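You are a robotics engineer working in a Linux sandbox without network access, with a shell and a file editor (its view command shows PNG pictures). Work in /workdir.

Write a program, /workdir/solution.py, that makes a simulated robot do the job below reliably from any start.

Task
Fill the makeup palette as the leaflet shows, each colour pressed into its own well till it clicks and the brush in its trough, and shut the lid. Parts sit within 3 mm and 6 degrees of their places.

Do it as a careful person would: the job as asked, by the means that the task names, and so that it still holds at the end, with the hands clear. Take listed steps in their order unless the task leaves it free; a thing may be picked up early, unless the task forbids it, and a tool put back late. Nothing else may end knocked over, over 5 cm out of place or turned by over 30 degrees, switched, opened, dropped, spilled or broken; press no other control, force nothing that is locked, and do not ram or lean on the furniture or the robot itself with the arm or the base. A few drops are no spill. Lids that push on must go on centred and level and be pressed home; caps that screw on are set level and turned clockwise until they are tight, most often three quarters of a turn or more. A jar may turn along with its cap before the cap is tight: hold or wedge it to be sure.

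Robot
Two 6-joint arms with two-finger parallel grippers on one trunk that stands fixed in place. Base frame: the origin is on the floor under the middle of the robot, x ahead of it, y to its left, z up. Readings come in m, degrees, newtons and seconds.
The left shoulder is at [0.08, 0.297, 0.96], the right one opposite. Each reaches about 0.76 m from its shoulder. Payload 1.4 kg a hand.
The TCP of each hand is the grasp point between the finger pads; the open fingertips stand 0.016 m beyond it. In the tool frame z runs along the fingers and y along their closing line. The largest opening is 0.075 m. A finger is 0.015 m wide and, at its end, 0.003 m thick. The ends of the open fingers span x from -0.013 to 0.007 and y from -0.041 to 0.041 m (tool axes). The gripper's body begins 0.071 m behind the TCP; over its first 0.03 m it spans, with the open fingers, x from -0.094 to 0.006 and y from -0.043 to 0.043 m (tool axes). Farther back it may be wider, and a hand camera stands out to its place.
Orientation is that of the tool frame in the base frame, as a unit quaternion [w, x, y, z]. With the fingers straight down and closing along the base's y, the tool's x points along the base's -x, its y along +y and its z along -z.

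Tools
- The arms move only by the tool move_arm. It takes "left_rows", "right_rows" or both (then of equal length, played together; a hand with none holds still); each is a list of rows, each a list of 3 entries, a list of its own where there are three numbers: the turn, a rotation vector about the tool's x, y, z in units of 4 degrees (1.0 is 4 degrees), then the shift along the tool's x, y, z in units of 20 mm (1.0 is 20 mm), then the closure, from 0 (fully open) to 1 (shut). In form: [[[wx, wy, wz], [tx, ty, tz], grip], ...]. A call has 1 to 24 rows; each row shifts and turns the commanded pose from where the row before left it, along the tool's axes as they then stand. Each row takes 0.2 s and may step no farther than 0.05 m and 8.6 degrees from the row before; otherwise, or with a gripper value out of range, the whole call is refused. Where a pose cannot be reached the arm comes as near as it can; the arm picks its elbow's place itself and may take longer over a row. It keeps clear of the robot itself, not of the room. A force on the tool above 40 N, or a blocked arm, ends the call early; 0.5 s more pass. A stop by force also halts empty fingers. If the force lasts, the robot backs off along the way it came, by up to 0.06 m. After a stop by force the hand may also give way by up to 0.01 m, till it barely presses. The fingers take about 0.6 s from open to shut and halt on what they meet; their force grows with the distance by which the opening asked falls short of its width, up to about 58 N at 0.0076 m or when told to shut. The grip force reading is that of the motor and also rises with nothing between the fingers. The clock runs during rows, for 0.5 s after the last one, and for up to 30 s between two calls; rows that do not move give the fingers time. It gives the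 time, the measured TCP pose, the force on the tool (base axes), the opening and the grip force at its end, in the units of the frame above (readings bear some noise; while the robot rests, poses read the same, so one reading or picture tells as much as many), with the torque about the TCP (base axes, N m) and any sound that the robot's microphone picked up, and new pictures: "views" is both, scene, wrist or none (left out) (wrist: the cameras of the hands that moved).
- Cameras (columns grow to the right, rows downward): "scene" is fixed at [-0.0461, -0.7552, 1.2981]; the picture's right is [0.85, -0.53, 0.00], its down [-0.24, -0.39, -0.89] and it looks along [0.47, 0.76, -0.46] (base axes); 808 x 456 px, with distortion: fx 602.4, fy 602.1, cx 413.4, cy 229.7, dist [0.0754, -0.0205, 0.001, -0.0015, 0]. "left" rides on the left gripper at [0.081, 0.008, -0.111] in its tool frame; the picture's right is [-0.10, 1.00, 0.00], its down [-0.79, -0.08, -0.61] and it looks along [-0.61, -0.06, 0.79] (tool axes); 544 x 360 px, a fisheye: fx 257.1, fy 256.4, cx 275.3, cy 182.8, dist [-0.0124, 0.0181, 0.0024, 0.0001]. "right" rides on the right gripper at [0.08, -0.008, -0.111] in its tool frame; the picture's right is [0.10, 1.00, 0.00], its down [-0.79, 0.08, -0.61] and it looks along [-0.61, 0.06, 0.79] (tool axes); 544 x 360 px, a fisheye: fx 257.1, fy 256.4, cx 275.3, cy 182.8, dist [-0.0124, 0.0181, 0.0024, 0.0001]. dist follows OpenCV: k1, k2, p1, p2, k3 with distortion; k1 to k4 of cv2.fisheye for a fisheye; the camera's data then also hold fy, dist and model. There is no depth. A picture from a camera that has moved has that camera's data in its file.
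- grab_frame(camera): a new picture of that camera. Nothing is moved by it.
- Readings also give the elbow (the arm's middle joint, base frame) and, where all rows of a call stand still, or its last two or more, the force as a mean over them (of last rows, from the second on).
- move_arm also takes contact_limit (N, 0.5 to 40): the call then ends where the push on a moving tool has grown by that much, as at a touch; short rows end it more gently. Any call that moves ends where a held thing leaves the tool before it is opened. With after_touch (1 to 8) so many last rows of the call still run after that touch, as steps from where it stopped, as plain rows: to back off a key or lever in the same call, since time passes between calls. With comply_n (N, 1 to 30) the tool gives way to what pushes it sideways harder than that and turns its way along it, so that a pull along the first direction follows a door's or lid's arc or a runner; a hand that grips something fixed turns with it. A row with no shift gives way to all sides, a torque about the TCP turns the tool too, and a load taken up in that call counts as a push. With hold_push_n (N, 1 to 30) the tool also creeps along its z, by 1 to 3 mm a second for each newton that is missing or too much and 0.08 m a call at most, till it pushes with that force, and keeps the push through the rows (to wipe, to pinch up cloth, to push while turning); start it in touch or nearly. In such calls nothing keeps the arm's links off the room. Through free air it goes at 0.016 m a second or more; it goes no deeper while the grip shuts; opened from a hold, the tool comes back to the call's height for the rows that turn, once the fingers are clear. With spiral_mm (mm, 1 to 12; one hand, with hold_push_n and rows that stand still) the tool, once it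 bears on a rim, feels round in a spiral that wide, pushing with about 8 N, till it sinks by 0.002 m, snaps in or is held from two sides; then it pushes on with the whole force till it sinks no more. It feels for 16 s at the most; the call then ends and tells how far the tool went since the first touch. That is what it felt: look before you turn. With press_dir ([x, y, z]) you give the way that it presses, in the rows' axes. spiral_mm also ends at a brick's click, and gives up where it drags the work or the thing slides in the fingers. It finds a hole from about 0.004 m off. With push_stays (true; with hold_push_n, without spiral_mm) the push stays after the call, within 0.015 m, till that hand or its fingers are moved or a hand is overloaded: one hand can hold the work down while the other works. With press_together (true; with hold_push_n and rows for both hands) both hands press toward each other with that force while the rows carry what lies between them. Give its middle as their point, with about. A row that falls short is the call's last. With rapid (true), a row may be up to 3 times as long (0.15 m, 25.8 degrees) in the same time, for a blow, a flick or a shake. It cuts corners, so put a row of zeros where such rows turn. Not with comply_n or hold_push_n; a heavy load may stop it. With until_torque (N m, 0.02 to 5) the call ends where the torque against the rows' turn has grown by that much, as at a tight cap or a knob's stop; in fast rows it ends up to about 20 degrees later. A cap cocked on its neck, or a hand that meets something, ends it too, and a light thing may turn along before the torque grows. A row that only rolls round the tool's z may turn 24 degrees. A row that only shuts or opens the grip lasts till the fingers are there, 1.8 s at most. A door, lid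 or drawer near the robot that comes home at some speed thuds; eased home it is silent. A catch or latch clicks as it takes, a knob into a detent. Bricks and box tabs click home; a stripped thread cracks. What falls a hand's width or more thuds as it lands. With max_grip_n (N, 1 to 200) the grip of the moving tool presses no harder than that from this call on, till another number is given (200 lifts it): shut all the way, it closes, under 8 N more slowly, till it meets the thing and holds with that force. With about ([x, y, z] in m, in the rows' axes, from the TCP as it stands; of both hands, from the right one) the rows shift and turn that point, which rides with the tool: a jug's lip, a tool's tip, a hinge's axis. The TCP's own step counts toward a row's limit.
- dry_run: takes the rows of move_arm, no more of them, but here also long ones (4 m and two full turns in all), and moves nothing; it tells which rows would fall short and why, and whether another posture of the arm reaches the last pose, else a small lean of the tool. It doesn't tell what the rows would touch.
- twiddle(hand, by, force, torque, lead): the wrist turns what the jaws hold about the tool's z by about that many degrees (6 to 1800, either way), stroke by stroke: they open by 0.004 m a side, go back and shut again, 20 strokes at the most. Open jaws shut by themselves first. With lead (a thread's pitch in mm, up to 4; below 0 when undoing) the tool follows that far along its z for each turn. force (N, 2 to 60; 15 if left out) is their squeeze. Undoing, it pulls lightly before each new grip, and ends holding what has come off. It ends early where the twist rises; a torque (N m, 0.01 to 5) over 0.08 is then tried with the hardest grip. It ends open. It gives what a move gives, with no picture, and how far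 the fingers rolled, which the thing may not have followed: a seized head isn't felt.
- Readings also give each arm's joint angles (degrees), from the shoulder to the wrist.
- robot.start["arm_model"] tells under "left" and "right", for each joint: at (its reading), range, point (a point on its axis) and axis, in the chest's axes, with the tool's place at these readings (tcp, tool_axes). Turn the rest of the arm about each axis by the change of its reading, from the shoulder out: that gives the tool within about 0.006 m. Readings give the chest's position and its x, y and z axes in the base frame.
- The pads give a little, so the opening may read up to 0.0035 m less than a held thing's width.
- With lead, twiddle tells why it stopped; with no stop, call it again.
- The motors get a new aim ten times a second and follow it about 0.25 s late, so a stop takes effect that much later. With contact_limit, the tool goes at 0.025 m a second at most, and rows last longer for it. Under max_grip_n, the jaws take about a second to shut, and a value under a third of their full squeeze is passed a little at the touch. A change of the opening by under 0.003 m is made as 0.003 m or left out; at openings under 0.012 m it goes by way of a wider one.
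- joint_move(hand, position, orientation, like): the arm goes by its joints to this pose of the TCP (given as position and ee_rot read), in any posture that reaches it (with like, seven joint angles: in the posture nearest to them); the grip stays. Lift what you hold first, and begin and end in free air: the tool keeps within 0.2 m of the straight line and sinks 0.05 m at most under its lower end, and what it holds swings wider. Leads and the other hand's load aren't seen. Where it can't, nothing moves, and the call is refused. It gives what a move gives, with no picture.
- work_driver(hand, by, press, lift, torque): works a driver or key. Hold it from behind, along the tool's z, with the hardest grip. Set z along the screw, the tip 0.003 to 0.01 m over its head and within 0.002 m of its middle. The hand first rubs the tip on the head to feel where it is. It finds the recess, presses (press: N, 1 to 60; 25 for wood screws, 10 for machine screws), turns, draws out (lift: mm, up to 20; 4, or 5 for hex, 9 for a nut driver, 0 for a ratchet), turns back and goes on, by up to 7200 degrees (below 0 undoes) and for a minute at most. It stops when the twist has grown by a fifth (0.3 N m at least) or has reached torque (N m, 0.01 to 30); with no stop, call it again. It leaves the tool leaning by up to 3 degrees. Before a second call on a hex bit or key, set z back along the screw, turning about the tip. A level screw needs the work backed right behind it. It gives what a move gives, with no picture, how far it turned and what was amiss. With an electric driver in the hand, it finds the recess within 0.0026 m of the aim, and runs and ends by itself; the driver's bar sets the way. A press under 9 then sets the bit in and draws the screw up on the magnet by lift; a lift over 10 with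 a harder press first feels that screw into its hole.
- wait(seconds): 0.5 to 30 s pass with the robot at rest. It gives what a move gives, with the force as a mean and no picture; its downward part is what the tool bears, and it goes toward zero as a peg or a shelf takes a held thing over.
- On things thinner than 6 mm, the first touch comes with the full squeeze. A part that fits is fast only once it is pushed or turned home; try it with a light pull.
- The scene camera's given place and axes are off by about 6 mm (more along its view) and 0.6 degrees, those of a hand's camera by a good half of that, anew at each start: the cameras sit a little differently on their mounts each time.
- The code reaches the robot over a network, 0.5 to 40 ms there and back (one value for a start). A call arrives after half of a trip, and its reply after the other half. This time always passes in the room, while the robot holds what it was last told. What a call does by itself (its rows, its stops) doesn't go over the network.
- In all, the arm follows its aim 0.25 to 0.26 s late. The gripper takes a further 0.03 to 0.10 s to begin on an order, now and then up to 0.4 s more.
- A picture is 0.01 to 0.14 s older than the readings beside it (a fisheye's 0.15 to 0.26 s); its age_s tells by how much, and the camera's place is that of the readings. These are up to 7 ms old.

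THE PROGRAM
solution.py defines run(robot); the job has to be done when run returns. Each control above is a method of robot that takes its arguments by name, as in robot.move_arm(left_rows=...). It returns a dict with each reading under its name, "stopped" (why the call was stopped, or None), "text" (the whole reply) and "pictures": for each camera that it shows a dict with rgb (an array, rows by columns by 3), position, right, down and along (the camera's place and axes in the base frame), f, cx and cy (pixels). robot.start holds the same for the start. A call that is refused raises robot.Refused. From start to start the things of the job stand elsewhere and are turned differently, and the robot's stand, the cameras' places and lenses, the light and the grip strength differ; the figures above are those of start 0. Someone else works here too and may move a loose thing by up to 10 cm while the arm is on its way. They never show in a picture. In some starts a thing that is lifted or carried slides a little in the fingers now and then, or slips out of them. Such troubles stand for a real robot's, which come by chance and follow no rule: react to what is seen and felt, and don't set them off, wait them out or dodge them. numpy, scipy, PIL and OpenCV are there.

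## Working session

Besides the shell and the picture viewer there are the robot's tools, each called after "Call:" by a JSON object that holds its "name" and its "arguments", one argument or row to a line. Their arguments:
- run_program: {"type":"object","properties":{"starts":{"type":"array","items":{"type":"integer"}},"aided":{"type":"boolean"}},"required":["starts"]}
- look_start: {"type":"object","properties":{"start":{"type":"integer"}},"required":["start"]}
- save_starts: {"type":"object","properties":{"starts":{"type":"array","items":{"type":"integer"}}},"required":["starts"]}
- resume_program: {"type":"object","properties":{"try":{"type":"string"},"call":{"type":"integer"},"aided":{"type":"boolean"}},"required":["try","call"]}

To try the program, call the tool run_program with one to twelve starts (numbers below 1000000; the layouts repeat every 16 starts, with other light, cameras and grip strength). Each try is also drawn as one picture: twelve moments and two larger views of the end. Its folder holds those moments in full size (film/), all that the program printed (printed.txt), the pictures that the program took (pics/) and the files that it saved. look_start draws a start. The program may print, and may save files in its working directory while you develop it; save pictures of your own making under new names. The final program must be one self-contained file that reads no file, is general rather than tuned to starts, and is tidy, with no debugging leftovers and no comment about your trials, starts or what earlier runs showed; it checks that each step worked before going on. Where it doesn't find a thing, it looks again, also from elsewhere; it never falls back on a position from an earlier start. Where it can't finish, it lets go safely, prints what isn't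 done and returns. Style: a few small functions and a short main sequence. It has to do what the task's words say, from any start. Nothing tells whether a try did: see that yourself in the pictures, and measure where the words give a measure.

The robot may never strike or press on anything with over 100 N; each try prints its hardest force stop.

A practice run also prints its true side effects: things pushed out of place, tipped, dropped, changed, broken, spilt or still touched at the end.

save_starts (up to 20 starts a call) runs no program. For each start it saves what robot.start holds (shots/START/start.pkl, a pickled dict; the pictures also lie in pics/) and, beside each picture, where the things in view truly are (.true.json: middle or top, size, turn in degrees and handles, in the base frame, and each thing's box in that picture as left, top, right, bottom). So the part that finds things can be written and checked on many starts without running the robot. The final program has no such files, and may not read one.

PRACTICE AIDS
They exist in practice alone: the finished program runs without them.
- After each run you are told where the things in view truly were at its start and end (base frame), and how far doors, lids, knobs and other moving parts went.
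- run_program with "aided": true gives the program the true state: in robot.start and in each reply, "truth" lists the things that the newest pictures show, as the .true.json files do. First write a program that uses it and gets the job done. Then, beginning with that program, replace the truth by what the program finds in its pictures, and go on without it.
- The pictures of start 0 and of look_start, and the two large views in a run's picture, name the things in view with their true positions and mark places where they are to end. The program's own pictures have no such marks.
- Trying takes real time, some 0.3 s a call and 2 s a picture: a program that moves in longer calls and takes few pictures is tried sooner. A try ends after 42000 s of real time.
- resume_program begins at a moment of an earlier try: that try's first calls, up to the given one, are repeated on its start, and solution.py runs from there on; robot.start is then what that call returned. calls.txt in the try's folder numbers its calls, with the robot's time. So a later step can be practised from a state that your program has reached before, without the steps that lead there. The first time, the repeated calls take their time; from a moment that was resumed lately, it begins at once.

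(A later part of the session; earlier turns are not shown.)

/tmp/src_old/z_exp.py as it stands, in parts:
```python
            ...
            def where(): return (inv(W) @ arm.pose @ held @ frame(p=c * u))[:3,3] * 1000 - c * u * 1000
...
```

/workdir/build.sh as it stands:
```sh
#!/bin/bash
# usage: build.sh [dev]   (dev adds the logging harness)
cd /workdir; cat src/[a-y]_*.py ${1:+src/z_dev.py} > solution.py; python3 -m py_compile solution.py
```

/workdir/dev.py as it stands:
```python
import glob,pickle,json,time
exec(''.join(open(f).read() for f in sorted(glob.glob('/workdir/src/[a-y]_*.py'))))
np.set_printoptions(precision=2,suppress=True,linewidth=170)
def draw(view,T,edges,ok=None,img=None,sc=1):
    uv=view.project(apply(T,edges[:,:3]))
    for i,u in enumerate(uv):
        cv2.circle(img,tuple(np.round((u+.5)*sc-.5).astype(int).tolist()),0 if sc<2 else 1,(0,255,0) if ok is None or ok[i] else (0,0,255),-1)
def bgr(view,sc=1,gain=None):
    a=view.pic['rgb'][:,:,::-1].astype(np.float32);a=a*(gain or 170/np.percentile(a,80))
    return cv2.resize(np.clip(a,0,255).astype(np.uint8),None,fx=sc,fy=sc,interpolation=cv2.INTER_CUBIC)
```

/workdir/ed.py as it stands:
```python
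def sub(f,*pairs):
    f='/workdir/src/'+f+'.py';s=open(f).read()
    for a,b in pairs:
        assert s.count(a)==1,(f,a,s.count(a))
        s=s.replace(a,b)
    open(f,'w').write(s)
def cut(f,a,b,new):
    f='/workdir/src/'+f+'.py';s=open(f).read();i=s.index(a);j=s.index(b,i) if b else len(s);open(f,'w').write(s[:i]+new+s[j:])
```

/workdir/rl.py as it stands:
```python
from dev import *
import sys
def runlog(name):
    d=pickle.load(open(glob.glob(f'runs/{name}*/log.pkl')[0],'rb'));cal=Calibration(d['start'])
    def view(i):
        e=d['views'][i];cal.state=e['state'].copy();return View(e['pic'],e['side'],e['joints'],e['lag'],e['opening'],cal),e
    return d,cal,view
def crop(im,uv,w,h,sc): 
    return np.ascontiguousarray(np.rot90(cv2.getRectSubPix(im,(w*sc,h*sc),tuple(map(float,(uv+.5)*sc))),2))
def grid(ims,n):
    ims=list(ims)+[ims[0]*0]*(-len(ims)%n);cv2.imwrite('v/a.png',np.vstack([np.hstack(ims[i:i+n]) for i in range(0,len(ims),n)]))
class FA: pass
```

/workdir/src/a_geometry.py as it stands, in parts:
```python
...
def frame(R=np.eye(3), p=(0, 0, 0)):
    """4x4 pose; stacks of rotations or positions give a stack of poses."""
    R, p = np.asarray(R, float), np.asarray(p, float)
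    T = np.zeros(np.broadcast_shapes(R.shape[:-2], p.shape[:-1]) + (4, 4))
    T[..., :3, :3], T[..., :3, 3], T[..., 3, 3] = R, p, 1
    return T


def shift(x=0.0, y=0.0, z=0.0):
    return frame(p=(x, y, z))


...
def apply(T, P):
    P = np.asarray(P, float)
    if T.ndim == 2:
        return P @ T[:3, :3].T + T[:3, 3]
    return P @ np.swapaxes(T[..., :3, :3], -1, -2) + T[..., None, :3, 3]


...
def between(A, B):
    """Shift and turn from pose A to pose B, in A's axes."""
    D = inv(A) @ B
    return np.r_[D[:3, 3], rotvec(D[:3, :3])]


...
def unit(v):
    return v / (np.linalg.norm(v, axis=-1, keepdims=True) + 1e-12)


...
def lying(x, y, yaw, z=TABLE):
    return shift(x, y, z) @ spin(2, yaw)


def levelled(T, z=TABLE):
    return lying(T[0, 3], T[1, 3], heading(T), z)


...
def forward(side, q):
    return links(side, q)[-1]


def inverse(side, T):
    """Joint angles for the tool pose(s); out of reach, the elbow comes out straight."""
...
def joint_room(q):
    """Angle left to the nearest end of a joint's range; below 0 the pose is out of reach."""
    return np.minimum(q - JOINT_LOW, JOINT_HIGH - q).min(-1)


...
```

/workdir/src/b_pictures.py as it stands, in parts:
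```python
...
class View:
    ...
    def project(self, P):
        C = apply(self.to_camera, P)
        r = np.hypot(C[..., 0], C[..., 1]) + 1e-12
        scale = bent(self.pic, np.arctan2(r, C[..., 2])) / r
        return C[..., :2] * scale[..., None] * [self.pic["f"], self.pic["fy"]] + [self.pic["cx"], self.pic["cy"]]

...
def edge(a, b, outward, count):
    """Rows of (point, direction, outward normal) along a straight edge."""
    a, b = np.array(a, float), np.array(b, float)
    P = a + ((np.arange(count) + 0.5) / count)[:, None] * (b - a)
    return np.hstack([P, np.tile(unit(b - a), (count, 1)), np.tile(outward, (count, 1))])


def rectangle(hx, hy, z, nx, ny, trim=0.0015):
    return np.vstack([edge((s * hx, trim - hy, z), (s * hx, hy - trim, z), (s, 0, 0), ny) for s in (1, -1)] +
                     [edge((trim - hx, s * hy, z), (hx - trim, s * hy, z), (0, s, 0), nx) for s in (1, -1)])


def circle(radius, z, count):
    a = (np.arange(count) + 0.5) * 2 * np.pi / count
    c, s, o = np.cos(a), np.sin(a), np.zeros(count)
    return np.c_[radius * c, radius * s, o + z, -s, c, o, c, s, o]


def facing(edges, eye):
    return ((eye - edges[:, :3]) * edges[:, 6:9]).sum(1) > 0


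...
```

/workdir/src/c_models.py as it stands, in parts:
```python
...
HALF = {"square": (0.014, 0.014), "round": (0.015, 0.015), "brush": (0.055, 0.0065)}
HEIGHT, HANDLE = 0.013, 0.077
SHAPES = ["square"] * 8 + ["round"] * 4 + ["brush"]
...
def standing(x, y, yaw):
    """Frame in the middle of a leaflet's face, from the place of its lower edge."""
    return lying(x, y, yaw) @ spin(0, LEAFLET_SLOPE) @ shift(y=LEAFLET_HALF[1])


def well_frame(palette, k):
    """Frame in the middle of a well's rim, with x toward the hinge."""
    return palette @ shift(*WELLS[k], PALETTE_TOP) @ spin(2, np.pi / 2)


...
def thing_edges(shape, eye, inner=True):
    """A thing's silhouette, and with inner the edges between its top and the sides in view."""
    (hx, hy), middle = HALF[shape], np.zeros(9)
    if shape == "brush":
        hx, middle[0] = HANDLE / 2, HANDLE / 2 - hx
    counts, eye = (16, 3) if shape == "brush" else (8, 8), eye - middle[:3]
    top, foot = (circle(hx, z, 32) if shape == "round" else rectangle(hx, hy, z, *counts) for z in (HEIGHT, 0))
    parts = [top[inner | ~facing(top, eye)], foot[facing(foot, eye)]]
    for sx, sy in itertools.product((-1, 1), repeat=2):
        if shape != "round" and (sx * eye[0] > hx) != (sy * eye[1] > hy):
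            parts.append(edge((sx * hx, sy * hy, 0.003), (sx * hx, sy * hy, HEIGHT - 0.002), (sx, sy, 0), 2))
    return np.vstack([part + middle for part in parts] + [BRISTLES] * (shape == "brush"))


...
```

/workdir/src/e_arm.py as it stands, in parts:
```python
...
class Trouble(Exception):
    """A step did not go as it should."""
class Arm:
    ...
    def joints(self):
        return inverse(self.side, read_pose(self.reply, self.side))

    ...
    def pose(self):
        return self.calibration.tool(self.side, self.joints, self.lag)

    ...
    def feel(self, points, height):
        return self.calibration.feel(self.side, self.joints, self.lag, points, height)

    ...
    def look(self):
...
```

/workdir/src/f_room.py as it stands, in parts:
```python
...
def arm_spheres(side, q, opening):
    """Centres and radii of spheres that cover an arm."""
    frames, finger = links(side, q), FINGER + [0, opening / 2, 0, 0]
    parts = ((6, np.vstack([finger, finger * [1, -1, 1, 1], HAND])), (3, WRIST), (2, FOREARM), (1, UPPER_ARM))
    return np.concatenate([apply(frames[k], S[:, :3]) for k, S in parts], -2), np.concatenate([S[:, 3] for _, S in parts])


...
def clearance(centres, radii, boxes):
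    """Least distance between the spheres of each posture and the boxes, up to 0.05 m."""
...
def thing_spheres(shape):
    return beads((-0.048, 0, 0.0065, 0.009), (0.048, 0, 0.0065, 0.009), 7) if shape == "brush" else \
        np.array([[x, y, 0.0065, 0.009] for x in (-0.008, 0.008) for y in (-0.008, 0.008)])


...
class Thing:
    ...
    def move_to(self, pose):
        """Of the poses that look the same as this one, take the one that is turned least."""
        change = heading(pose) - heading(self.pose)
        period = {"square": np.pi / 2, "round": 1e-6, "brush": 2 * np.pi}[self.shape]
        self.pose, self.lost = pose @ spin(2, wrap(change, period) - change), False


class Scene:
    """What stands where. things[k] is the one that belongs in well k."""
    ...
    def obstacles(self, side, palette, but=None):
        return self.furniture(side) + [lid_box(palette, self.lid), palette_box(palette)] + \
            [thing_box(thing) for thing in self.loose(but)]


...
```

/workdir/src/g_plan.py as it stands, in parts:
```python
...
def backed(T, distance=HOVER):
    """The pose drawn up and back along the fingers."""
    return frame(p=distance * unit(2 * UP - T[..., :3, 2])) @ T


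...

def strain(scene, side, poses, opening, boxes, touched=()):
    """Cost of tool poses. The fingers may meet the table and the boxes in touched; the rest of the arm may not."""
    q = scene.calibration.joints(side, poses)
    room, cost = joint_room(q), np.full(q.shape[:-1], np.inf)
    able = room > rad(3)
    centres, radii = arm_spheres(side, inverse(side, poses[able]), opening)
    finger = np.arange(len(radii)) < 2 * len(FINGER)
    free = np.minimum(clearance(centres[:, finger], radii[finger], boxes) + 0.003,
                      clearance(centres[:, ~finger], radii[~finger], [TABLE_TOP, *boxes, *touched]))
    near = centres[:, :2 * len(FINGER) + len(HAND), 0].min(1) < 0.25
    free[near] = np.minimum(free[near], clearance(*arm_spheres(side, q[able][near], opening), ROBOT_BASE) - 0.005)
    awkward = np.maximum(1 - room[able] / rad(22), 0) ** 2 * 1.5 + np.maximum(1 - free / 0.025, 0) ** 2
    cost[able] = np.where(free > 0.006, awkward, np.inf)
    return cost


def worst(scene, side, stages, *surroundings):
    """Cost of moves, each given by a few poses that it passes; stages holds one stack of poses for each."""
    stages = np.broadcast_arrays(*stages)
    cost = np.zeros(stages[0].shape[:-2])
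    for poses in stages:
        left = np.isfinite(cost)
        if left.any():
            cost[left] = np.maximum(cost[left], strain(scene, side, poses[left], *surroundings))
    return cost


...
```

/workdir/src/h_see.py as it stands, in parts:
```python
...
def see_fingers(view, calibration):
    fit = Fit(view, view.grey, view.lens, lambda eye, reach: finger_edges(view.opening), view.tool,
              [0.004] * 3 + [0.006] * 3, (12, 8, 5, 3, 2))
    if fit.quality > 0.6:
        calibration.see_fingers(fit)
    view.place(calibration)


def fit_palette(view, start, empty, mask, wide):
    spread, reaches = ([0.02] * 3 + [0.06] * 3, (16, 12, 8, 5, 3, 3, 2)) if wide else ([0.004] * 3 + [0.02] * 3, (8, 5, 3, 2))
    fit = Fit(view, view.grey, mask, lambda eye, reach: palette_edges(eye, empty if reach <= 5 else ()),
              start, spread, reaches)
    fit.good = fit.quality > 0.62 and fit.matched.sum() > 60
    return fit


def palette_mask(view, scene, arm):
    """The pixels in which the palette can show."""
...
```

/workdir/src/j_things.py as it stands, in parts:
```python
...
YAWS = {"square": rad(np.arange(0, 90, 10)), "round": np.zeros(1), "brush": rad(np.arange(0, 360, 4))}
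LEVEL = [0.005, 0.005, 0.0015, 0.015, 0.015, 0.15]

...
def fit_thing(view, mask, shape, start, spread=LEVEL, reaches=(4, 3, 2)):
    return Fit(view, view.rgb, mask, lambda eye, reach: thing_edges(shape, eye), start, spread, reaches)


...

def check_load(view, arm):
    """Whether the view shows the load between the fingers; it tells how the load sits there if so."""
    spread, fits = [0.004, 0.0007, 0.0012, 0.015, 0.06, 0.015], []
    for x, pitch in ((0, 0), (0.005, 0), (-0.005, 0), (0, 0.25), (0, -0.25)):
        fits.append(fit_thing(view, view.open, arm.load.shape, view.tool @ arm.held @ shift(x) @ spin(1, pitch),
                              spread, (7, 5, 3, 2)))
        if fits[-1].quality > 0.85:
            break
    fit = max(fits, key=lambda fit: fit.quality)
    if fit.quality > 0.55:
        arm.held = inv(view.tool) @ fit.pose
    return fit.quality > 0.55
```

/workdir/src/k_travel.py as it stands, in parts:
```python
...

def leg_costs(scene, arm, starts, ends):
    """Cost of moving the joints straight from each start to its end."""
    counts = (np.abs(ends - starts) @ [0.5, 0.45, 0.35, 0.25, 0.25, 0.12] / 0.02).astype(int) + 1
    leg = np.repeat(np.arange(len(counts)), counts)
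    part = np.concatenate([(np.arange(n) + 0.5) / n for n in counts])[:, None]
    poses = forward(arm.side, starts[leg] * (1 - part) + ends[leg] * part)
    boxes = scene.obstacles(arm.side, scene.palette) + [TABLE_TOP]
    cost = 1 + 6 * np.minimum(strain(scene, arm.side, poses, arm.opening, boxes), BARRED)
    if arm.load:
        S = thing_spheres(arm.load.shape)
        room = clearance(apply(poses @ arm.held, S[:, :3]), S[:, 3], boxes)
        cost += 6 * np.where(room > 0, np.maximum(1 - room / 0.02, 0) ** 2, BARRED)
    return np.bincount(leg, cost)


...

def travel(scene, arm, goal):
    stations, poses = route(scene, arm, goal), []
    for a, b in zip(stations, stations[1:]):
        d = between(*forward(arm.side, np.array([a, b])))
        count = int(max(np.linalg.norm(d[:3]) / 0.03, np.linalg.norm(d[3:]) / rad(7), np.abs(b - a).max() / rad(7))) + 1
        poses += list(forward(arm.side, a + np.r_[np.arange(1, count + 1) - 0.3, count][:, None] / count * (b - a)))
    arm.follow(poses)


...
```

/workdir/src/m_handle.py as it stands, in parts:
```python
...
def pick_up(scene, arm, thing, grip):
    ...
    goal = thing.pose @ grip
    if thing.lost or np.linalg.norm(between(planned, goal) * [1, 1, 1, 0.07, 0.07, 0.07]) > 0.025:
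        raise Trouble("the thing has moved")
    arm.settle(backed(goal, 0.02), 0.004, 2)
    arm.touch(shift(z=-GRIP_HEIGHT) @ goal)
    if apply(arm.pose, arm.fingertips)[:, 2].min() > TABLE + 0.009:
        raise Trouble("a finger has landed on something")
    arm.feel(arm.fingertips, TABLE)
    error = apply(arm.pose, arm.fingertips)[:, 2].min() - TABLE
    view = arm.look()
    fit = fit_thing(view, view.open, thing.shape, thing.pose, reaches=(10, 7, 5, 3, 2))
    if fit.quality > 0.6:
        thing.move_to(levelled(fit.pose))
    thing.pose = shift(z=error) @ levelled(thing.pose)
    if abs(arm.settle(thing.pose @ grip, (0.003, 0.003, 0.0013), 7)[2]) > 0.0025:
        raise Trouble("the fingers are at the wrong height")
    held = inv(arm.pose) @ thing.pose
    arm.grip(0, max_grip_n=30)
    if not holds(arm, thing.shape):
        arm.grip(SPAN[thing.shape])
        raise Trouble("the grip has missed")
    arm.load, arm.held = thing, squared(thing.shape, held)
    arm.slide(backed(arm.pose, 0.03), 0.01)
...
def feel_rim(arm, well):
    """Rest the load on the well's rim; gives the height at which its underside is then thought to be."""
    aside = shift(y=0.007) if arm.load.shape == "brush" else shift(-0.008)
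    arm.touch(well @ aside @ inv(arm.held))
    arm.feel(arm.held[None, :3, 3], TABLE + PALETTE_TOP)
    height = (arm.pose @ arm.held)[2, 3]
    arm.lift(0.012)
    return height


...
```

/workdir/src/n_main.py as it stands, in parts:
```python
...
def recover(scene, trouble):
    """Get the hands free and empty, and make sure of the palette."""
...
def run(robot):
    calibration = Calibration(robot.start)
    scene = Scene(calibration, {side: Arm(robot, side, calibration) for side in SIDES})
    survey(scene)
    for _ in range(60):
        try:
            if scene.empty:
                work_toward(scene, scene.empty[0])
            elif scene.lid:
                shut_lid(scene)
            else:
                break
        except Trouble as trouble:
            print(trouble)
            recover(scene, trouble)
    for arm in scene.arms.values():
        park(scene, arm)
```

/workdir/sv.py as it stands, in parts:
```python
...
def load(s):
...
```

View /workdir/v/a.png

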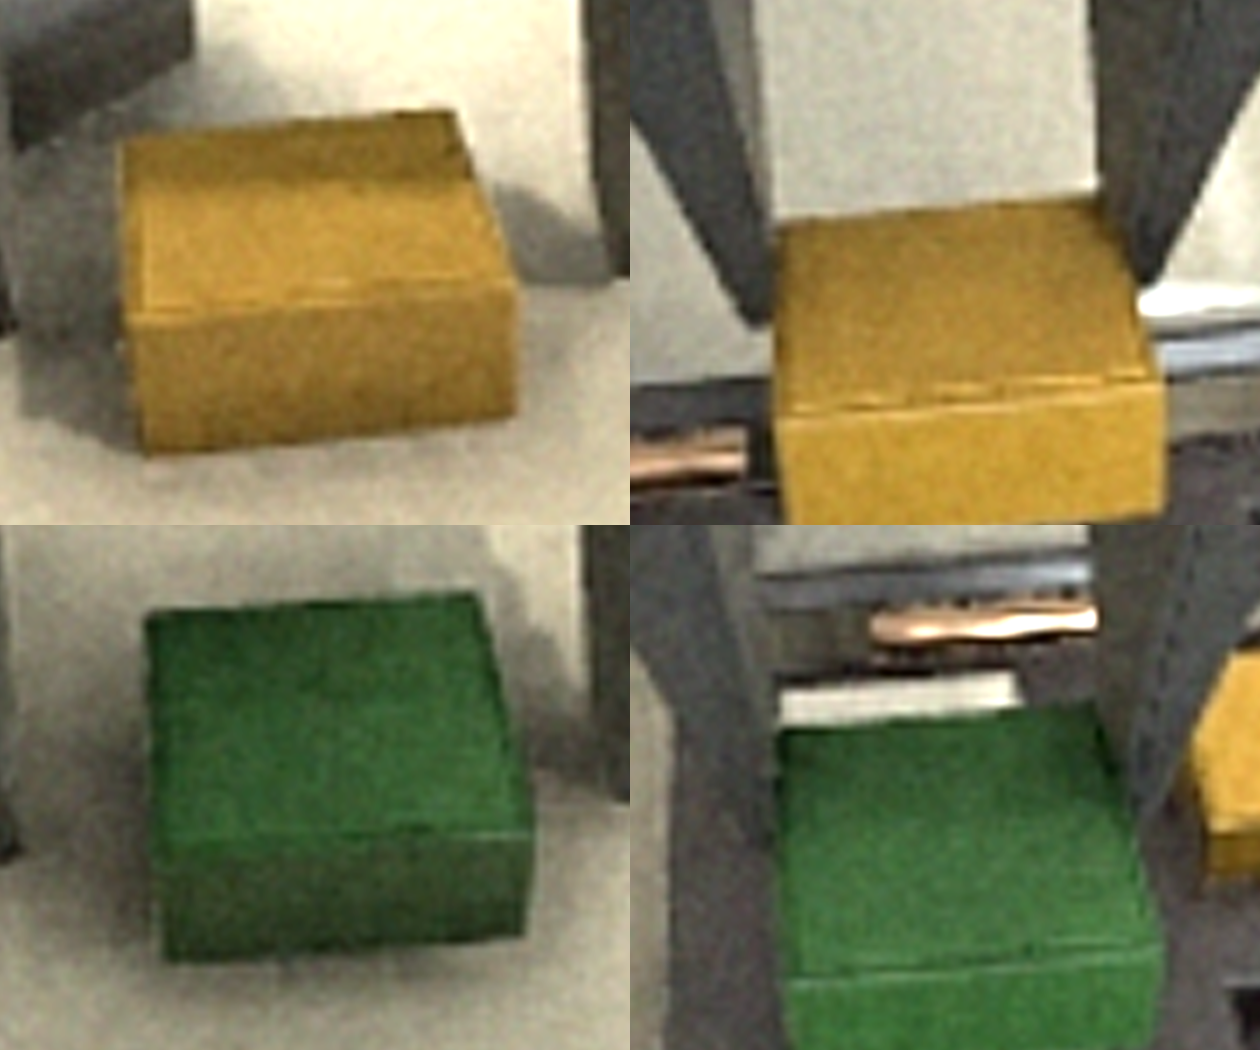

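```bash
cd /workdir && cat > t2.py <<'E'
from rl import *
import dev
d,cal,view=runlog('020')
def model(h,top):
    def f(eye,reach):
        hx=hy=h
        t,foot=(rectangle(hx,hy,z,8,8) for z in (top,0))
        parts=[t,foot[facing(foot,eye)]]
        for sx,sy in itertools.product((-1,1),repeat=2):
            if (sx*eye[0]>hx)!=(sy*eye[1]>hy): parts.append(edge((sx*hx,sy*hy,.003),(sx*hx,sy*hy,top-.002),(sx,sy,0),3))
        return np.vstack(parts)
    return f
for h,top in ((.014,.013),(.014,.012),(.014,.0115),(.0138,.012)):
  out=[]
  for i in (11,14,17,20,23,26,29,32):
    v,e=view(i);c=apply(v.tool,(0,0,.012));t=min([t for t in e['truth'] if 'pan' in t['name']],key=lambda t:np.linalg.norm(t['centre']-c))
    st=lying(*c[:2],rad(t['yaw']))
    best=None
    for dx in (-.005,0,.005):
        f=fit_thing(v,v.open,'square',shift(dx)@st,reaches=(10,7,5,3,2))
        if best is None or f.quality>best.quality: best=f
    f=Fit(v,v.rgb,v.open,model(h,top),best.pose,[.01,.01,.02,.004,.004,.1],(3,2,2))
    tips=apply(v.tool,[[x,s*v.opening/2,.016] for x in (-.001,.007) for s in (1,-1)])[:,2].min()
    out.append('%5.1f(%.2f)'%((f.pose[2,3]-tips)*1000,f.quality))
  print(h,top,*out)
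E
OMP_NUM_THREADS=1 python3 t2.py
```

```text
0.014 0.013  -1.4(0.89)  -3.2(0.98)  -2.2(0.98)  -2.3(1.00)  -3.0(0.98)  -2.6(1.00)  -3.1(0.89)  -5.8(0.80)
0.014 0.012  -0.1(0.89)  -1.5(1.00)  -0.7(0.93)  -0.7(1.00)  -1.4(0.91)  -1.1(0.98)  -1.4(0.87)  -3.2(0.80)
0.014 0.0115   0.5(0.85)  -0.7(1.00)  -0.0(0.93)  -0.1(0.98)  -0.7(0.76)  -0.3(0.98)  -0.5(0.89)  -1.5(0.74)
0.0138 0.012   0.9(0.91)  -0.6(1.00)   0.2(0.93)   0.2(1.00)  -0.2(0.89)   0.2(1.00)  -0.1(0.87)  -3.1(0.85)
```

```bash
cd /workdir && cat > /tmp/e.py <<'E'
import sys; sys.path.insert(0,'/workdir')
from ed import *
sub('c_models',
('''    (hx, hy), middle = HALF[shape], np.zeros(9)
''','''    (hx, hy), middle = np.subtract(HALF[shape], 0.0002), np.zeros(9)
    height = HEIGHT if shape == "brush" else PAN_RIM
'''),
('for z in (HEIGHT, 0))\n    parts = [top','for z in (height, 0))\n    parts = [top'),
('(sx * hx, sy * hy, HEIGHT - 0.002)','(sx * hx, sy * hy, height - 0.002)'),
('HEIGHT, HANDLE = 0.013, 0.077','HEIGHT, PAN_RIM, HANDLE = 0.013, 0.012, 0.077'))
cut('g_plan','def strain(','def worst(','''def margins(scene, side, poses, opening, boxes, touched=()):
    """Angle left to the joints' ends and distance left to the boxes. Only the fingers may meet the table and touched."""
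    q = scene.calibration.joints(side, poses)
    room, distance = joint_room(q), np.full(q.shape[:-1], -1.0)
    able = room > rad(3)
    centres, radii = arm_spheres(side, inverse(side, poses[able]), opening)
    finger = np.arange(len(radii)) < 2 * len(FINGER)
    free = np.minimum(clearance(centres[:, finger], radii[finger], boxes) + 0.003,
                      clearance(centres[:, ~finger], radii[~finger], [TABLE_TOP, *boxes, *touched]))
    near = centres[:, :2 * len(FINGER) + len(HAND), 0].min(1) < 0.25
    free[near] = np.minimum(free[near], clearance(*arm_spheres(side, q[able][near], opening), ROBOT_BASE) - 0.005)
    distance[able] = free
    return room, distance


def strain(*arguments):
    """Cost of tool poses; takes what margins takes."""
    room, free = margins(*arguments)
    return np.where(free > 0.006, np.maximum(1 - room / rad(22), 0) ** 2 * 1.5 + np.maximum(1 - free / 0.025, 0) ** 2, np.inf)


''')
cut('k_travel','def leg_costs(','def travel(','''def headroom(scene, arm, q):
    """Angle left to the joints' ends, and distance of arm and load from all else, in each posture."""
    poses, boxes = forward(arm.side, q), scene.obstacles(arm.side, scene.palette) + [TABLE_TOP]
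    room, free = margins(scene, arm.side, poses, arm.opening, boxes)
    if arm.load:
        S = thing_spheres(arm.load.shape)
        free = np.minimum(free, clearance(apply(poses @ arm.held, S[:, :3]), S[:, 3], boxes) + 0.005)
    return room, free


def leg_costs(scene, arm, starts, ends, least):
    """Cost of moving the joints straight from each start to its end, coming no nearer to anything than least."""
    counts = (np.abs(ends - starts) @ [0.5, 0.45, 0.35, 0.25, 0.25, 0.12] / 0.02).astype(int) + 1
    leg = np.repeat(np.arange(len(counts)), counts)
    part = np.concatenate([(np.arange(n) + 0.5) / n for n in counts])[:, None]
    room, free = headroom(scene, arm, starts[leg] * (1 - part) + ends[leg] * part)
    return np.bincount(leg, 1 + 8 * np.clip(1 - free / 0.03, 0, 1.5) ** 2 + (room < rad(7)) + BARRED * (free < least)), counts


BARRED = 1000


def route(scene, arm, goal):
    """Joint angles of the stations on a clear way to the goal."""
    ends = inverse(arm.side, np.array([arm.pose, goal]))
    least = min(0.006, headroom(scene, arm, ends)[1].min() - 0.002)
    cost, length = leg_costs(scene, arm, ends[:1], ends[1:], least)
    if cost < length + 5:
        return ends
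    stations = [PARKED[arm.side]]
    for T in (arm.pose, goal):
        inward = unit((SHOULDER[arm.side] - T[:3, 3]) * [1, 1, 0])
        stations += [frame(p=h * (UP + k * inward)) @ T for h in (0.025, 0.06, 0.12, 0.18) for k in (0, 0.7)]
        stations += [backed(T, 0.04), T @ shift(z=-0.06)]
    stations = inverse(arm.side, np.array(stations))
    for count in (14, 60):
        more = np.vstack([stations, ends.mean(0) + scene.rng.normal(0, 0.3, (count, 6)) * [1, 1, 1, 1, 0.3, 1]])
        nodes = np.vstack([ends, more[headroom(scene, arm, more)[1] > max(least, 0)]])
        a, b = np.triu_indices(len(nodes), 1)
        costs = np.zeros((len(nodes),) * 2)
        costs[a, b] = leg_costs(scene, arm, nodes[a], nodes[b], least)[0] + 3
        total, previous = dijkstra(costs, directed=False, indices=1, return_predecessors=True)
        if total[0] < BARRED:
            way = [0]
            while way[-1] != 1:
                way.append(previous[way[-1]])
            return nodes[way]
    raise Trouble("no clear way")


''')
cut('j_things','def check_load(',None,'''def check_load(view, arm):
    """Learn from the view how the load sits between the fingers, if it is about where it should be."""
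    spread = [0.0015, 0.0005, 0.001, 0.01, 0.015, 0.01]
    fit = fit_thing(view, view.open, arm.load.shape, view.tool @ arm.held, spread, (4, 3, 2))
    if fit.quality > 0.7:
        arm.held = inv(view.tool) @ fit.pose
    return fit.quality


''')
sub('m_handle',
('''    error = apply(arm.pose, arm.fingertips)[:, 2].min() - TABLE
    view = arm.look()
    fit = fit_thing(view, view.open, thing.shape, thing.pose, reaches=(10, 7, 5, 3, 2))
    if fit.quality > 0.6:
        thing.move_to(levelled(fit.pose))
    thing.pose = shift(z=error) @ levelled(thing.pose)
''','''    view, floor = arm.look(), apply(arm.pose, arm.fingertips)[:, 2].min()
    fit = fit_thing(view, view.open, thing.shape, levelled(thing.pose, floor), RESTING, (8, 5, 3, 2))
    thing.move_to(levelled(fit.pose if fit.quality > 0.6 else thing.pose, floor))
'''),
('''    arm.feel(arm.held[None, :3, 3], TABLE + PALETTE_TOP)
''',''))
sub('j_things',('LEVEL = [0.005, 0.005, 0.0015, 0.015, 0.015, 0.15]','LEVEL, RESTING = [0.005, 0.005, 0.0015, 0.015, 0.015, 0.15], [0.004, 0.004, 0.0002, 0.004, 0.004, 0.1]'))
sub('n_main',('''            print(trouble)
            recover(scene, trouble)
''','''            print(trouble)
            try:
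                recover(scene, trouble)
            except Trouble as trouble:
                print(trouble)
                break
'''))
E
python3 /tmp/e.py && ./build.sh dev
```

```text
(no output)
```

Call:
{"name": "run_program", "arguments": {
  "starts": [16,17,18,20],
  "aided": true
}}

```text
start 16: the program ran to its end; ended at 1158 s after 833 calls; force stops 0; side effects: none; picture: runs/021_start16/film.png
truly, at the start (base frame, m): makeup palette middle [0.466, 0.014, 0.746], turned -89.0 degrees; palette brush middle [0.523, -0.289, 0.746], turned -85.0 degrees; eye shadow pan middle [0.306, 0.136, 0.746], turned 91.0 degrees; eye shadow pan middle [0.356, -0.075, 0.746], turned -134.0 degrees; eye shadow pan middle [0.364, 0.197, 0.746], turned 163.0 degrees; eye shadow pan middle [0.454, 0.21, 0.746], turned 171.0 degrees; eye shadow pan middle [0.332, 0.384, 0.746], turned 87.0 degrees; eye shadow pan middle [0.447, 0.315, 0.746], turned 110.0 degrees; eye shadow pan middle [0.396, 0.249, 0.746], turned -3.0 degrees; eye shadow pan middle [0.478, 0.415, 0.746], turned 37.0 degrees; blush pan middle [0.401, -0.203, 0.746], turned -2.0 degrees; blush pan middle [0.349, 0.042, 0.746], turned -143.0 degrees; blush pan middle [0.394, -0.29, 0.746], turned -48.0 degrees; blush pan middle [0.569, -0.188, 0.746], turned -78.0 degrees; door lever middle [0.139, 0.622, 1.021], turned to -0.0 degrees (shut 0.0, open 40.0); palette lid middle [0.585, 0.017, 0.814], turned to 118.0 degrees (shut 0.0, open 118.0)
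truly, at the end (base frame, m): makeup palette middle [0.456, 0.016, 0.746], turned -54.0 degrees; palette brush middle [0.51, -0.062, 0.752], turned 35.0 degrees; eye shadow pan middle [0.438, 0.116, 0.753], turned -144.0 degrees; eye shadow pan middle [0.465, 0.079, 0.753], turned -54.0 degrees; eye shadow pan middle [0.493, 0.042, 0.753], turned -144.0 degrees; eye shadow pan middle [0.52, 0.005, 0.753], turned -144.0 degrees; eye shadow pan middle [0.403, 0.09, 0.753], turned 126.0 degrees; eye shadow pan middle [0.43, 0.053, 0.753], turned 126.0 degrees; eye shadow pan middle [0.457, 0.016, 0.753], turned 36.0 degrees; eye shadow pan middle [0.484, -0.021, 0.753], turned 36.0 degrees; blush pan middle [0.366, 0.064, 0.752], turned 148.0 degrees; blush pan middle [0.394, 0.027, 0.752], turned 6.0 degrees; blush pan middle [0.421, -0.01, 0.752], turned -13.0 degrees; blush pan middle [0.448, -0.048, 0.752], turned -26.0 degrees; door lever middle [0.139, 0.622, 1.021], turned to -0.0 degrees (shut 0.0, open 40.0); palette lid middle [0.456, 0.015, 0.762], turned to -0.0 degrees (shut 0.0, open 118.0)
truly, parts that move: door lever turns from 0 (shut) to 40 (open) degrees: -0 at the start, -0 to -0 on the way, -0 at the end; palette lid turns from 0 (shut) to 118 (open) degrees: 118 at the start, -0 to 118 on the way, -0 at the end
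stopped in row 14 (left hand): the held thing left the tool; the commanded pose is now the measured one
the palette has moved
the palette has moved
the palette has moved
the palette has moved
the palette has moved
END t 1157.5 calls 833 empty [] lid 0

start 17: the program ran to its end; ended at 68 s after 26 calls; force stops 0; side effects: none; picture: runs/021_start17/film.png
truly, at the start (base frame, m): makeup palette middle [0.382, -0.094, 0.746], turned -82.0 degrees; palette brush middle [0.384, -0.295, 0.746], turned 83.0 degrees; eye shadow pan middle [0.188, 0.051, 0.746], turned -146.0 degrees; eye shadow pan middle [0.29, 0.209, 0.746], turned -13.0 degrees; eye shadow pan middle [0.437, 0.076, 0.746], turned -123.0 degrees; eye shadow pan middle [0.369, 0.214, 0.746], turned 131.0 degrees; eye shadow pan middle [0.421, 0.131, 0.746], turned 168.0 degrees; eye shadow pan middle [0.269, 0.102, 0.746], turned -109.0 degrees; eye shadow pan middle [0.259, 0.011, 0.746], turned 41.0 degrees; eye shadow pan middle [0.37, 0.297, 0.746], turned -142.0 degrees; blush pan middle [0.189, -0.195, 0.746], turned 90.0 degrees; blush pan middle [0.219, -0.402, 0.746], turned 53.0 degrees; blush pan middle [0.289, -0.275, 0.746], turned 38.0 degrees; blush pan middle [0.456, -0.366, 0.746], turned -174.0 degrees; palette lid middle [0.5, -0.078, 0.814], turned to 118.0 degrees (shut 0.0, open 118.0); palette leaflet middle [0.584, 0.255, 0.873], turned -90.0 degrees
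truly, at the end (base frame, m): makeup palette middle [0.382, -0.094, 0.746], turned -82.0 degrees; palette brush middle [0.384, -0.295, 0.746], turned 83.0 degrees; eye shadow pan middle [0.188, 0.051, 0.746], turned -146.0 degrees; eye shadow pan middle [0.29, 0.209, 0.746], turned -13.0 degrees; eye shadow pan middle [0.437, 0.076, 0.746], turned -123.0 degrees; eye shadow pan middle [0.369, 0.214, 0.746], turned 131.0 degrees; eye shadow pan middle [0.421, 0.131, 0.746], turned 168.0 degrees; eye shadow pan middle [0.269, 0.102, 0.746], turned -109.0 degrees; eye shadow pan middle [0.259, 0.011, 0.746], turned 41.0 degrees; eye shadow pan middle [0.37, 0.297, 0.746], turned -142.0 degrees; blush pan middle [0.189, -0.195, 0.746], turned 90.0 degrees; blush pan middle [0.219, -0.402, 0.746], turned 53.0 degrees; blush pan middle [0.289, -0.275, 0.746], turned 38.0 degrees; blush pan middle [0.456, -0.366, 0.746], turned -174.0 degrees; door lever middle [0.039, 0.522, 1.021], turned to -0.0 degrees (shut 0.0, open 40.0); palette leaflet middle [0.584, 0.255, 0.873], turned -90.0 degrees
truly, parts that move: palette lid turns from 0 (shut) to 118 (open) degrees: 118 at the start, 118 to 118 on the way, 118 at the end; door lever turns from 0 (shut) to 40 (open) degrees: -0 at the start, -0 to -0 on the way, -0 at the end
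a thing or its well is out of reach
a thing or its well is out of reach
a thing or its well is out of reach
a thing or its well is out of reach
a thing or its well is out of reach
a thing or its well is out of reach
a thing or its well is out of reach
a thing or its well is out of reach
a thing or its well is out of reach
a thing or its well is out of reach
a thing or its well is out of reach
a thing or its well is out of reach
a thing or its well is out of reach
a thing or its well is out of reach
a thing or its well is out of reach
a thing or its well is out of reach
a thing or its well is out of reach
a thing or its well is out of reach
a thing or its well is out of reach
a thing or its well is out of reach
a thing or its well is out of reach
a thing or its well is out of reach
a thing or its well is out of reach
a thing or its well is out of reach
a thing or its well is out of reach
a thing or its well is out of reach
a thing or its well is out of reach
a thing or its well is out of reach
a thing or its well is out of reach
a thing or its well is out of reach
a thing or its well is out of reach
a thing or its well is out of reach
a thing or its well is out of reach
a thing or its well is out of reach
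a thing or its well is out of reach
a thing or its well is out of reach
a thing or its well is out of reach
a thing or its well is out of reach
a thing or its well is out of reach
a thing or its well is out of reach
a thing or its well is out of reach
a thing or its well is out of reach
a thing or its well is out of reach
a thing or its well is out of reach
a thing or its well is out of reach
a thing or its well is out of reach
a thing or its well is out of reach
a thing or its well is out of reach
a thing or its well is out of reach
a thing or its well is out of reach
a thing or its well is out of reach
a thing or its well is out of reach
a thing or its well is out of reach
a thing or its well is out of reach
a thing or its well is out of reach
a thing or its well is out of reach
a thing or its well is out of reach
a thing or its well is out of reach
a thing or its well is out of reach
a thing or its well is out of reach
END t 67.6 calls 26 empty [0, 1, 2, 3, 4, 5, 6, 7, 8, 9, 10, 11, 12] lid 2.059488517353309

start 18: the program ran to its end; ended at 982 s after 749 calls; force stops 0; side effects: none; picture: runs/021_start18/film.png
truly, at the start (base frame, m): makeup palette middle [0.489, -0.01, 0.746], turned -87.0 degrees; palette brush middle [0.517, -0.23, 0.746], turned 0.0 degrees; eye shadow pan middle [0.371, 0.144, 0.746], turned -110.0 degrees; eye shadow pan middle [0.448, 0.363, 0.746], turned 83.0 degrees; eye shadow pan middle [0.401, 0.275, 0.746], turned -14.0 degrees; eye shadow pan middle [0.31, 0.322, 0.746], turned -109.0 degrees; eye shadow pan middle [0.372, -0.088, 0.746], turned 104.0 degrees; eye shadow pan middle [0.346, 0.217, 0.746], turned 142.0 degrees; eye shadow pan middle [0.456, 0.212, 0.746], turned 163.0 degrees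; eye shadow pan middle [0.296, 0.158, 0.746], turned -144.0 degrees; blush pan middle [0.384, -0.211, 0.746], turned 3.0 degrees; blush pan middle [0.427, -0.268, 0.746], turned -96.0 degrees; blush pan middle [0.312, -0.141, 0.746], turned 90.0 degrees; blush pan middle [0.376, 0.046, 0.746], turned 1.0 degrees; palette lid middle [0.608, -0.005, 0.814], turned to 118.0 degrees (shut 0.0, open 118.0); palette leaflet middle [0.644, 0.345, 0.873], turned -88.0 degrees
truly, at the end (base frame, m): makeup palette middle [0.446, -0.02, 0.746], turned -56.0 degrees; palette brush middle [0.498, -0.098, 0.752], turned 35.0 degrees; eye shadow pan middle [0.431, 0.081, 0.753], turned -56.0 degrees; eye shadow pan middle [0.457, 0.043, 0.753], turned 34.0 degrees; eye shadow pan middle [0.483, 0.005, 0.753], turned -56.0 degrees; eye shadow pan middle [0.509, -0.033, 0.753], turned -145.0 degrees; eye shadow pan middle [0.395, 0.056, 0.753], turned 124.0 degrees; eye shadow pan middle [0.421, 0.018, 0.753], turned 124.0 degrees; eye shadow pan middle [0.447, -0.02, 0.753], turned 125.0 degrees; eye shadow pan middle [0.473, -0.058, 0.753], turned 125.0 degrees; blush pan middle [0.358, 0.031, 0.752], turned 49.0 degrees; blush pan middle [0.384, -0.007, 0.752], turned -60.0 degrees; blush pan middle [0.41, -0.045, 0.752], turned 102.0 degrees; blush pan middle [0.436, -0.083, 0.752], turned 21.0 degrees; palette lid middle [0.445, -0.021, 0.762], turned to -0.0 degrees (shut 0.0, open 118.0); palette leaflet middle [0.644, 0.345, 0.873], turned -88.0 degrees
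truly, parts that move: palette lid turns from 0 (shut) to 118 (open) degrees: 118 at the start, -0 to 118 on the way, -0 at the end; door lever turns from 0 (shut) to 40 (open) degrees: -0 at the start, -0 to -0 on the way, -0 at the end
the grip has missed
the thing has moved
the fingers are at the wrong height
the thing has moved
the fingers are at the wrong height
the palette has moved
the palette has moved
the fingers are at the wrong height
END t 982.3 calls 749 empty [] lid 0

start 20: the program ran to its end; ended at 881 s after 650 calls; force stops 0; side effects: none; picture: runs/021_start20/film.png
truly, at the start (base frame, m): makeup palette middle [0.375, -0.043, 0.746], turned -90.0 degrees; palette brush middle [0.52, -0.158, 0.746], turned 115.0 degrees; eye shadow pan middle [0.235, 0.01, 0.746], turned -170.0 degrees; eye shadow pan middle [0.268, -0.201, 0.746], turned -78.0 degrees; eye shadow pan middle [0.297, 0.209, 0.746], turned -54.0 degrees; eye shadow pan middle [0.246, 0.282, 0.746], turned 21.0 degrees; eye shadow pan middle [0.235, 0.109, 0.746], turned -165.0 degrees; eye shadow pan middle [0.399, 0.216, 0.746], turned 72.0 degrees; eye shadow pan middle [0.195, -0.074, 0.746], turned 78.0 degrees; eye shadow pan middle [0.223, 0.17, 0.746], turned -152.0 degrees; blush pan middle [0.373, -0.266, 0.746], turned -119.0 degrees; blush pan middle [0.526, -0.382, 0.746], turned 24.0 degrees; blush pan middle [0.278, -0.323, 0.746], turned -105.0 degrees; blush pan middle [0.354, -0.444, 0.746], turned -25.0 degrees; palette lid middle [0.494, -0.042, 0.814], turned to 118.0 degrees (shut 0.0, open 118.0); palette leaflet middle [0.584, 0.255, 0.873], turned -90.0 degrees
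truly, at the end (base frame, m): makeup palette middle [0.368, 0.064, 0.746], turned -78.0 degrees; palette brush middle [0.385, -0.029, 0.752], turned 12.0 degrees; eye shadow pan middle [0.392, 0.163, 0.753], turned -78.0 degrees; eye shadow pan middle [0.402, 0.118, 0.753], turned -168.0 degrees; eye shadow pan middle [0.412, 0.073, 0.753], turned 12.0 degrees; eye shadow pan middle [0.421, 0.028, 0.753], turned 102.0 degrees; eye shadow pan middle [0.349, 0.154, 0.753], turned -78.0 degrees; eye shadow pan middle [0.359, 0.109, 0.753], turned 12.0 degrees; eye shadow pan middle [0.369, 0.064, 0.753], turned 102.0 degrees; eye shadow pan middle [0.378, 0.019, 0.753], turned 102.0 degrees; blush pan middle [0.305, 0.144, 0.752], turned -108.0 degrees; blush pan middle [0.315, 0.099, 0.752], turned 36.0 degrees; blush pan middle [0.325, 0.054, 0.752], turned -139.0 degrees; blush pan middle [0.334, 0.009, 0.752], turned 7.0 degrees; palette lid middle [0.367, 0.064, 0.762], turned to -0.0 degrees (shut 0.0, open 118.0); palette leaflet middle [0.584, 0.255, 0.873], turned -90.0 degrees
truly, parts that move: palette lid turns from 0 (shut) to 118 (open) degrees: 118 at the start, -0 to 118 on the way, -0 at the end; door lever turns from 0 (shut) to 40 (open) degrees: -0 at the start, -0 to -0 on the way, -0 at the end
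the thing has moved
the fingers are at the wrong height
the fingers are at the wrong height
the thing has moved
the thing has moved
the fingers are at the wrong height
END t 881.1 calls 650 empty [] lid 0
```

```bash
cd /workdir; cat > tr.sh <<'E'
#!/bin/bash
# usage: tr.sh RUN [before] [after]: context of each trouble
for d in /workdir/runs/$1*; do echo "== $d"; grep -v "route ->" $d/trace.txt | grep -B${2:-5} -A${3:-0} -E '!!|Traceback|\*\* [^N]' | cut -c1-170; done
E
chmod +x tr.sh; ./tr.sh 021_start16 4 0; ./tr.sh 021_start18 5; ./tr.sh 021_start20 5; grep -v "route\|look ->" runs/021_start17/trace.txt | head -8 | cut -c1-300
```

```text
== /workdir/runs/021_start16
 460.6 345  look -> #35 left
 460.6 345  check_palette -> True surprise 3.64 [4.7 5.6 0.2]
 462.5 346  settle -> [ 1.7  1.3 -1.9]
 465.5 349  touch -> 4.00 err [-1.1 -1.1  1.8] F 2.80
 471.2 351  ** stopped in row 14 (left hand): the held thing left the tool; the commanded pose is now the measured one None
 473.9 353 recover !! stopped in row 14 (left hand): the held thing left the tool; the commanded pose is now the measured one
--
 493.2 367  set_in 8
 497.9 369   look -> #38 right
 497.9 369   check_load -> 0.94 x,y,z [ 3.9 -0.1 14.2] tilt 0.14 err vs palette [ 0.2 -5.6  5.9] true tilt 0
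 497.9 369   check_palette -> False surprise 10.61 [-8.7 23.8  9.5]
 497.9 369 recover !! the palette has moved
--
 816.8 600  set_in 12
 821.9 602   look -> #69 right
 821.9 602   check_load -> 0.77 x,y,z [ 1.2 -0.  11.5] tilt 0.14 err vs palette [-0.1  3.8  0.5] true tilt 1
 821.9 602   check_palette -> False surprise 245.82 [6.4 2.7 0.1]
 821.9 602 recover !! the palette has moved
--
 885.6 646  set_in 12
 888.3 648   look -> #83 right
 888.3 648   check_load -> 0.81 x,y,z [ 1.4  0.  10.9] tilt 1.25 err vs palette [ 0.6  2.9 -0.5] true tilt 0
 888.3 648   check_palette -> False surprise 444.56 [5.7 2.1 0.3]
 888.3 648 recover !! the palette has moved
--
 951.8 690  set_in 12
 954.5 692   look -> #97 right
 954.5 692   check_load -> 0.88 x,y,z [-0.4 -0.2 11.9] tilt 1.90 err vs palette [ 0.1 -3.9 -0.2] true tilt 0
 954.5 692   check_palette -> False surprise 382.32 [6.  2.2 0.3]
 954.5 692 recover !! the palette has moved
--
1016.0 735  set_in 12
1018.7 737   look -> #111 right
1018.7 737   check_load -> 0.97 x,y,z [-2.5 -0.2 10.9] tilt 2.40 err vs palette [ 0.3 -1.3  0.1] true tilt 0
1018.7 737   check_palette -> False surprise 493.23 [6.  1.8 0.2]
1018.7 737 recover !! the palette has moved
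== /workdir/runs/021_start18
 248.1 180   settle -> [ 2.8 -0.8  2.4]
 250.4 182   touch -> 1.00 err [-2.  -1.   3.2] F 3.60
 250.4 182   feel -> True 5.64
 251.1 183   look -> #23 left
 256.4 190   settle -> [ 1.4 -0.1 -1.1]
 259.8 192 recover !! the grip has missed
 261.3 193 fill 4 0.02 left 12.00
 261.3 193  pick_up 4 (0.366,-0.088,14)
 263.8 196   look -> #24 left
 263.8 196   notice -> [4, 8, 10, 11]
 263.8 196 recover !! the thing has moved
--
 269.2 200   settle -> [ 1.1 -0.8  1.5]
 271.3 202   touch -> 1.00 err [-2.5 -0.4  1.9] F 4.90
 271.3 202   feel -> True 2.47
 272.0 203   look -> #26 left
 277.6 210   settle -> [ 2.8 -2.2  3.9]
 277.6 210 recover !! the fingers are at the wrong height
--
 670.0 511  press_home -> True
 670.0 511 fill 11 0.01 right 12.00
 670.0 511  pick_up 11 (0.314,0.125,45)
 674.0 514   look -> #53 right
 674.0 514   notice -> []
 674.0 514 recover !! the thing has moved
--
 694.9 523   settle -> [0.2 3.7 2.9]
 697.2 525   touch -> 1.00 err [-0.4 -3.2  0. ] F 3.40
 697.2 525   feel -> True 0.01
 697.9 526   look -> #56 right
 703.6 533   settle -> [2.1 1.6 5. ]
 703.6 533 recover !! the fingers are at the wrong height
--
 767.3 589  pick_up -> 12.30 [-1.   0.  10.1]
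 767.3 589  set_in 12
 769.7 591   look -> #62 right
 769.7 591   check_load -> 0.91 x,y,z [ 2.3 -0.1  7.5] tilt 0.11 err vs palette [ 0.3 -3.2  0. ] true tilt 0
 769.7 591   check_palette -> False surprise 406.49 [ 2.1 -4.4 -1. ]
 769.7 591 recover !! the palette has moved
--
 833.0 636  pick_up -> 11.90 [-0.3  0.  13.3]
 833.0 636  set_in 12
 835.1 638   look -> #76 right
 835.1 638   check_load -> 0.84 x,y,z [-0.1  0.3 11.6] tilt 0.63 err vs palette [0.3 0.  2. ] true tilt 1
 835.1 638   check_palette -> False surprise 453.28 [ 2.1 -7.3 -1.1]
 835.1 638 recover !! the palette has moved
--
 891.2 676   settle -> [ 0.5 -2.   1.1]
 894.9 680   touch -> 7.00 err [-2.7  0.5 -1.9] F 4.50
 894.9 680   feel -> True 3.29
 895.7 681   look -> #89 right
 901.2 688   settle -> [-5.6 -1.6 -4.8]
 901.2 688 recover !! the fingers are at the wrong height
== /workdir/runs/021_start20
  67.8  35  find_things -> (0.229,0.007,10) (0.258,-0.207,12) (0.293,0.207,35) (0.242,0.282,20) (0.229,0.107,14) (0.396,0.212,71) (0.187,-0.077,78) (0.218,0.169,27) (0.36
  67.8  35 fill 0 0.54 left 26.00
  67.8  35  pick_up 0 (0.229,0.007,10)
  72.9  38   look -> #13 left
  72.9  38   notice -> []
  72.9  38 recover !! the thing has moved
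--
  91.5  47   settle -> [-0.9 -2.3  2. ]
  93.8  49   touch -> 1.00 err [1.4 1.7 3.4] F 8.50
  93.8  49   feel -> True 4.86
  94.5  50   look -> #16 left
 100.8  57   settle -> [ 2.6 -4.   2.8]
 100.8  57 recover !! the fingers are at the wrong height
--
 251.9 172   settle -> [ 3.3 -0.8  1.6]
 254.0 174   touch -> 1.00 err [-4.7  1.2  0.1] F 13.70
 254.0 174   feel -> True 0.06
 254.7 175   look -> #27 left
 260.4 182   settle -> [-4.9 -1.  -3. ]
 260.4 182 recover !! the fingers are at the wrong height
--
 688.8 513  press_home -> True
 688.8 513 fill 11 0.00 right 12.00
 688.8 513  pick_up 11 (0.339,-0.451,1)
 694.1 516   look -> #58 right
 694.1 516   notice -> []
 694.1 516 recover !! the thing has moved
--
 697.7 519 notice -> [11, 12]
 697.7 519 fill 11 0.00 right 12.00
 697.7 519  pick_up 11 (0.340,-0.454,1)
 702.4 522   look -> #60 right
 702.4 522   notice -> []
 702.4 522 recover !! the thing has moved
--
 789.9 580   settle -> [0.2 3.9 1.6]
 794.1 584   touch -> 7.00 err [ 1.3 -2.3 -0.9] F 4.40
 794.1 584   feel -> True 0.57
 794.9 585   look -> #68 right
 801.3 592   settle -> [ 0.9 -0.7  2.7]
 801.3 592 recover !! the fingers are at the wrong height
   0.0   0 survey
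   3.3   2  tour
  34.5  25  find_things
  34.5  25  find_things -> (0.185,0.049,34) (0.288,0.209,75) (0.436,0.074,56) (0.367,0.214,41) (0.420,0.129,78) (0.266,0.101,71) (0.257,0.009,40) (0.369,0.298,38) (0.185,-0.198,-3) (0.215,-0.409,-1) (0.285,-0.279,2) (0.454,-0.370,-18) (0.380,-0.296,83) cpu 9
  34.5  25 plan_drag -> None cpu 9
  34.5  25 recover !! a thing or its well is out of reach
  34.5  25 plan_drag -> None cpu 8
  34.5  25 recover !! a thing or its well is out of reach
```

```bash
cd /workdir && cat >> rl.py <<'E'
def scene_of(cal,e,seated=(),leaf=None):
    S=Scene(cal,{});S.things=[Thing(s,np.eye(4),None) for s in SHAPES]
    for k in seated: S.things[k].seated=True;S.things[k].pose=well_frame(S.palette,k)@shift(z=-.006)
    a=FA();a.load=Thing(e['shape'],None,None) if e['shape'] else None;a.held=e['held']
    S.leaflet=standing(.9,.9,0) if leaf is None else leaf
    return S,a
def up(im): return np.ascontiguousarray(np.rot90(im,2))
E
cat > t2.py <<'E'
from rl import *
ims=[]
for run,i in (('021_start16',69),('021_start16',111),('021_start18',62),('021_start18',76)):
    d,cal,view=runlog(run);v,e=view(i);S,a=scene_of(cal,e,range(12))
    see_fingers(v,cal) if v.opening>.02 else 0
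    m=palette_mask(v,S,a);f=fit_palette(v,S.palette,S.empty,m,False)
    print(f.quality,f.matched.sum(),between(S.palette,f.pose)*[1000,1000,1000,57,57,57])
    im=bgr(v,1.25);im[cv2.resize(m.astype(np.uint8),None,fx=1.25,fy=1.25)==0]//=2
    ed=f.edges[f.seen];uv=v.project(apply(f.pose,ed[:,:3]))
    for u,ok in zip(uv,f.matched[f.seen]): cv2.circle(im,tuple(np.round(u*1.25).astype(int).tolist()),1,(0,255,0) if ok else (0,0,255),-1)
    ims.append(up(im))
grid(ims,2)
E
OMP_NUM_THREADS=1 python3 t2.py
```

```text
0.7708333333333334 74 [ 4.95  2.27 -9.33 -1.1   6.7   1.87]
0.8 84 [ 5.44  2.22 -7.82 -1.45  5.72  1.77]
0.7586206896551724 66 [  5.07  -1.77 -12.42  -2.27   7.13   1.24]
0.7796610169491526 92 [  4.42   2.42 -10.84  -1.41   7.91   1.66]
```

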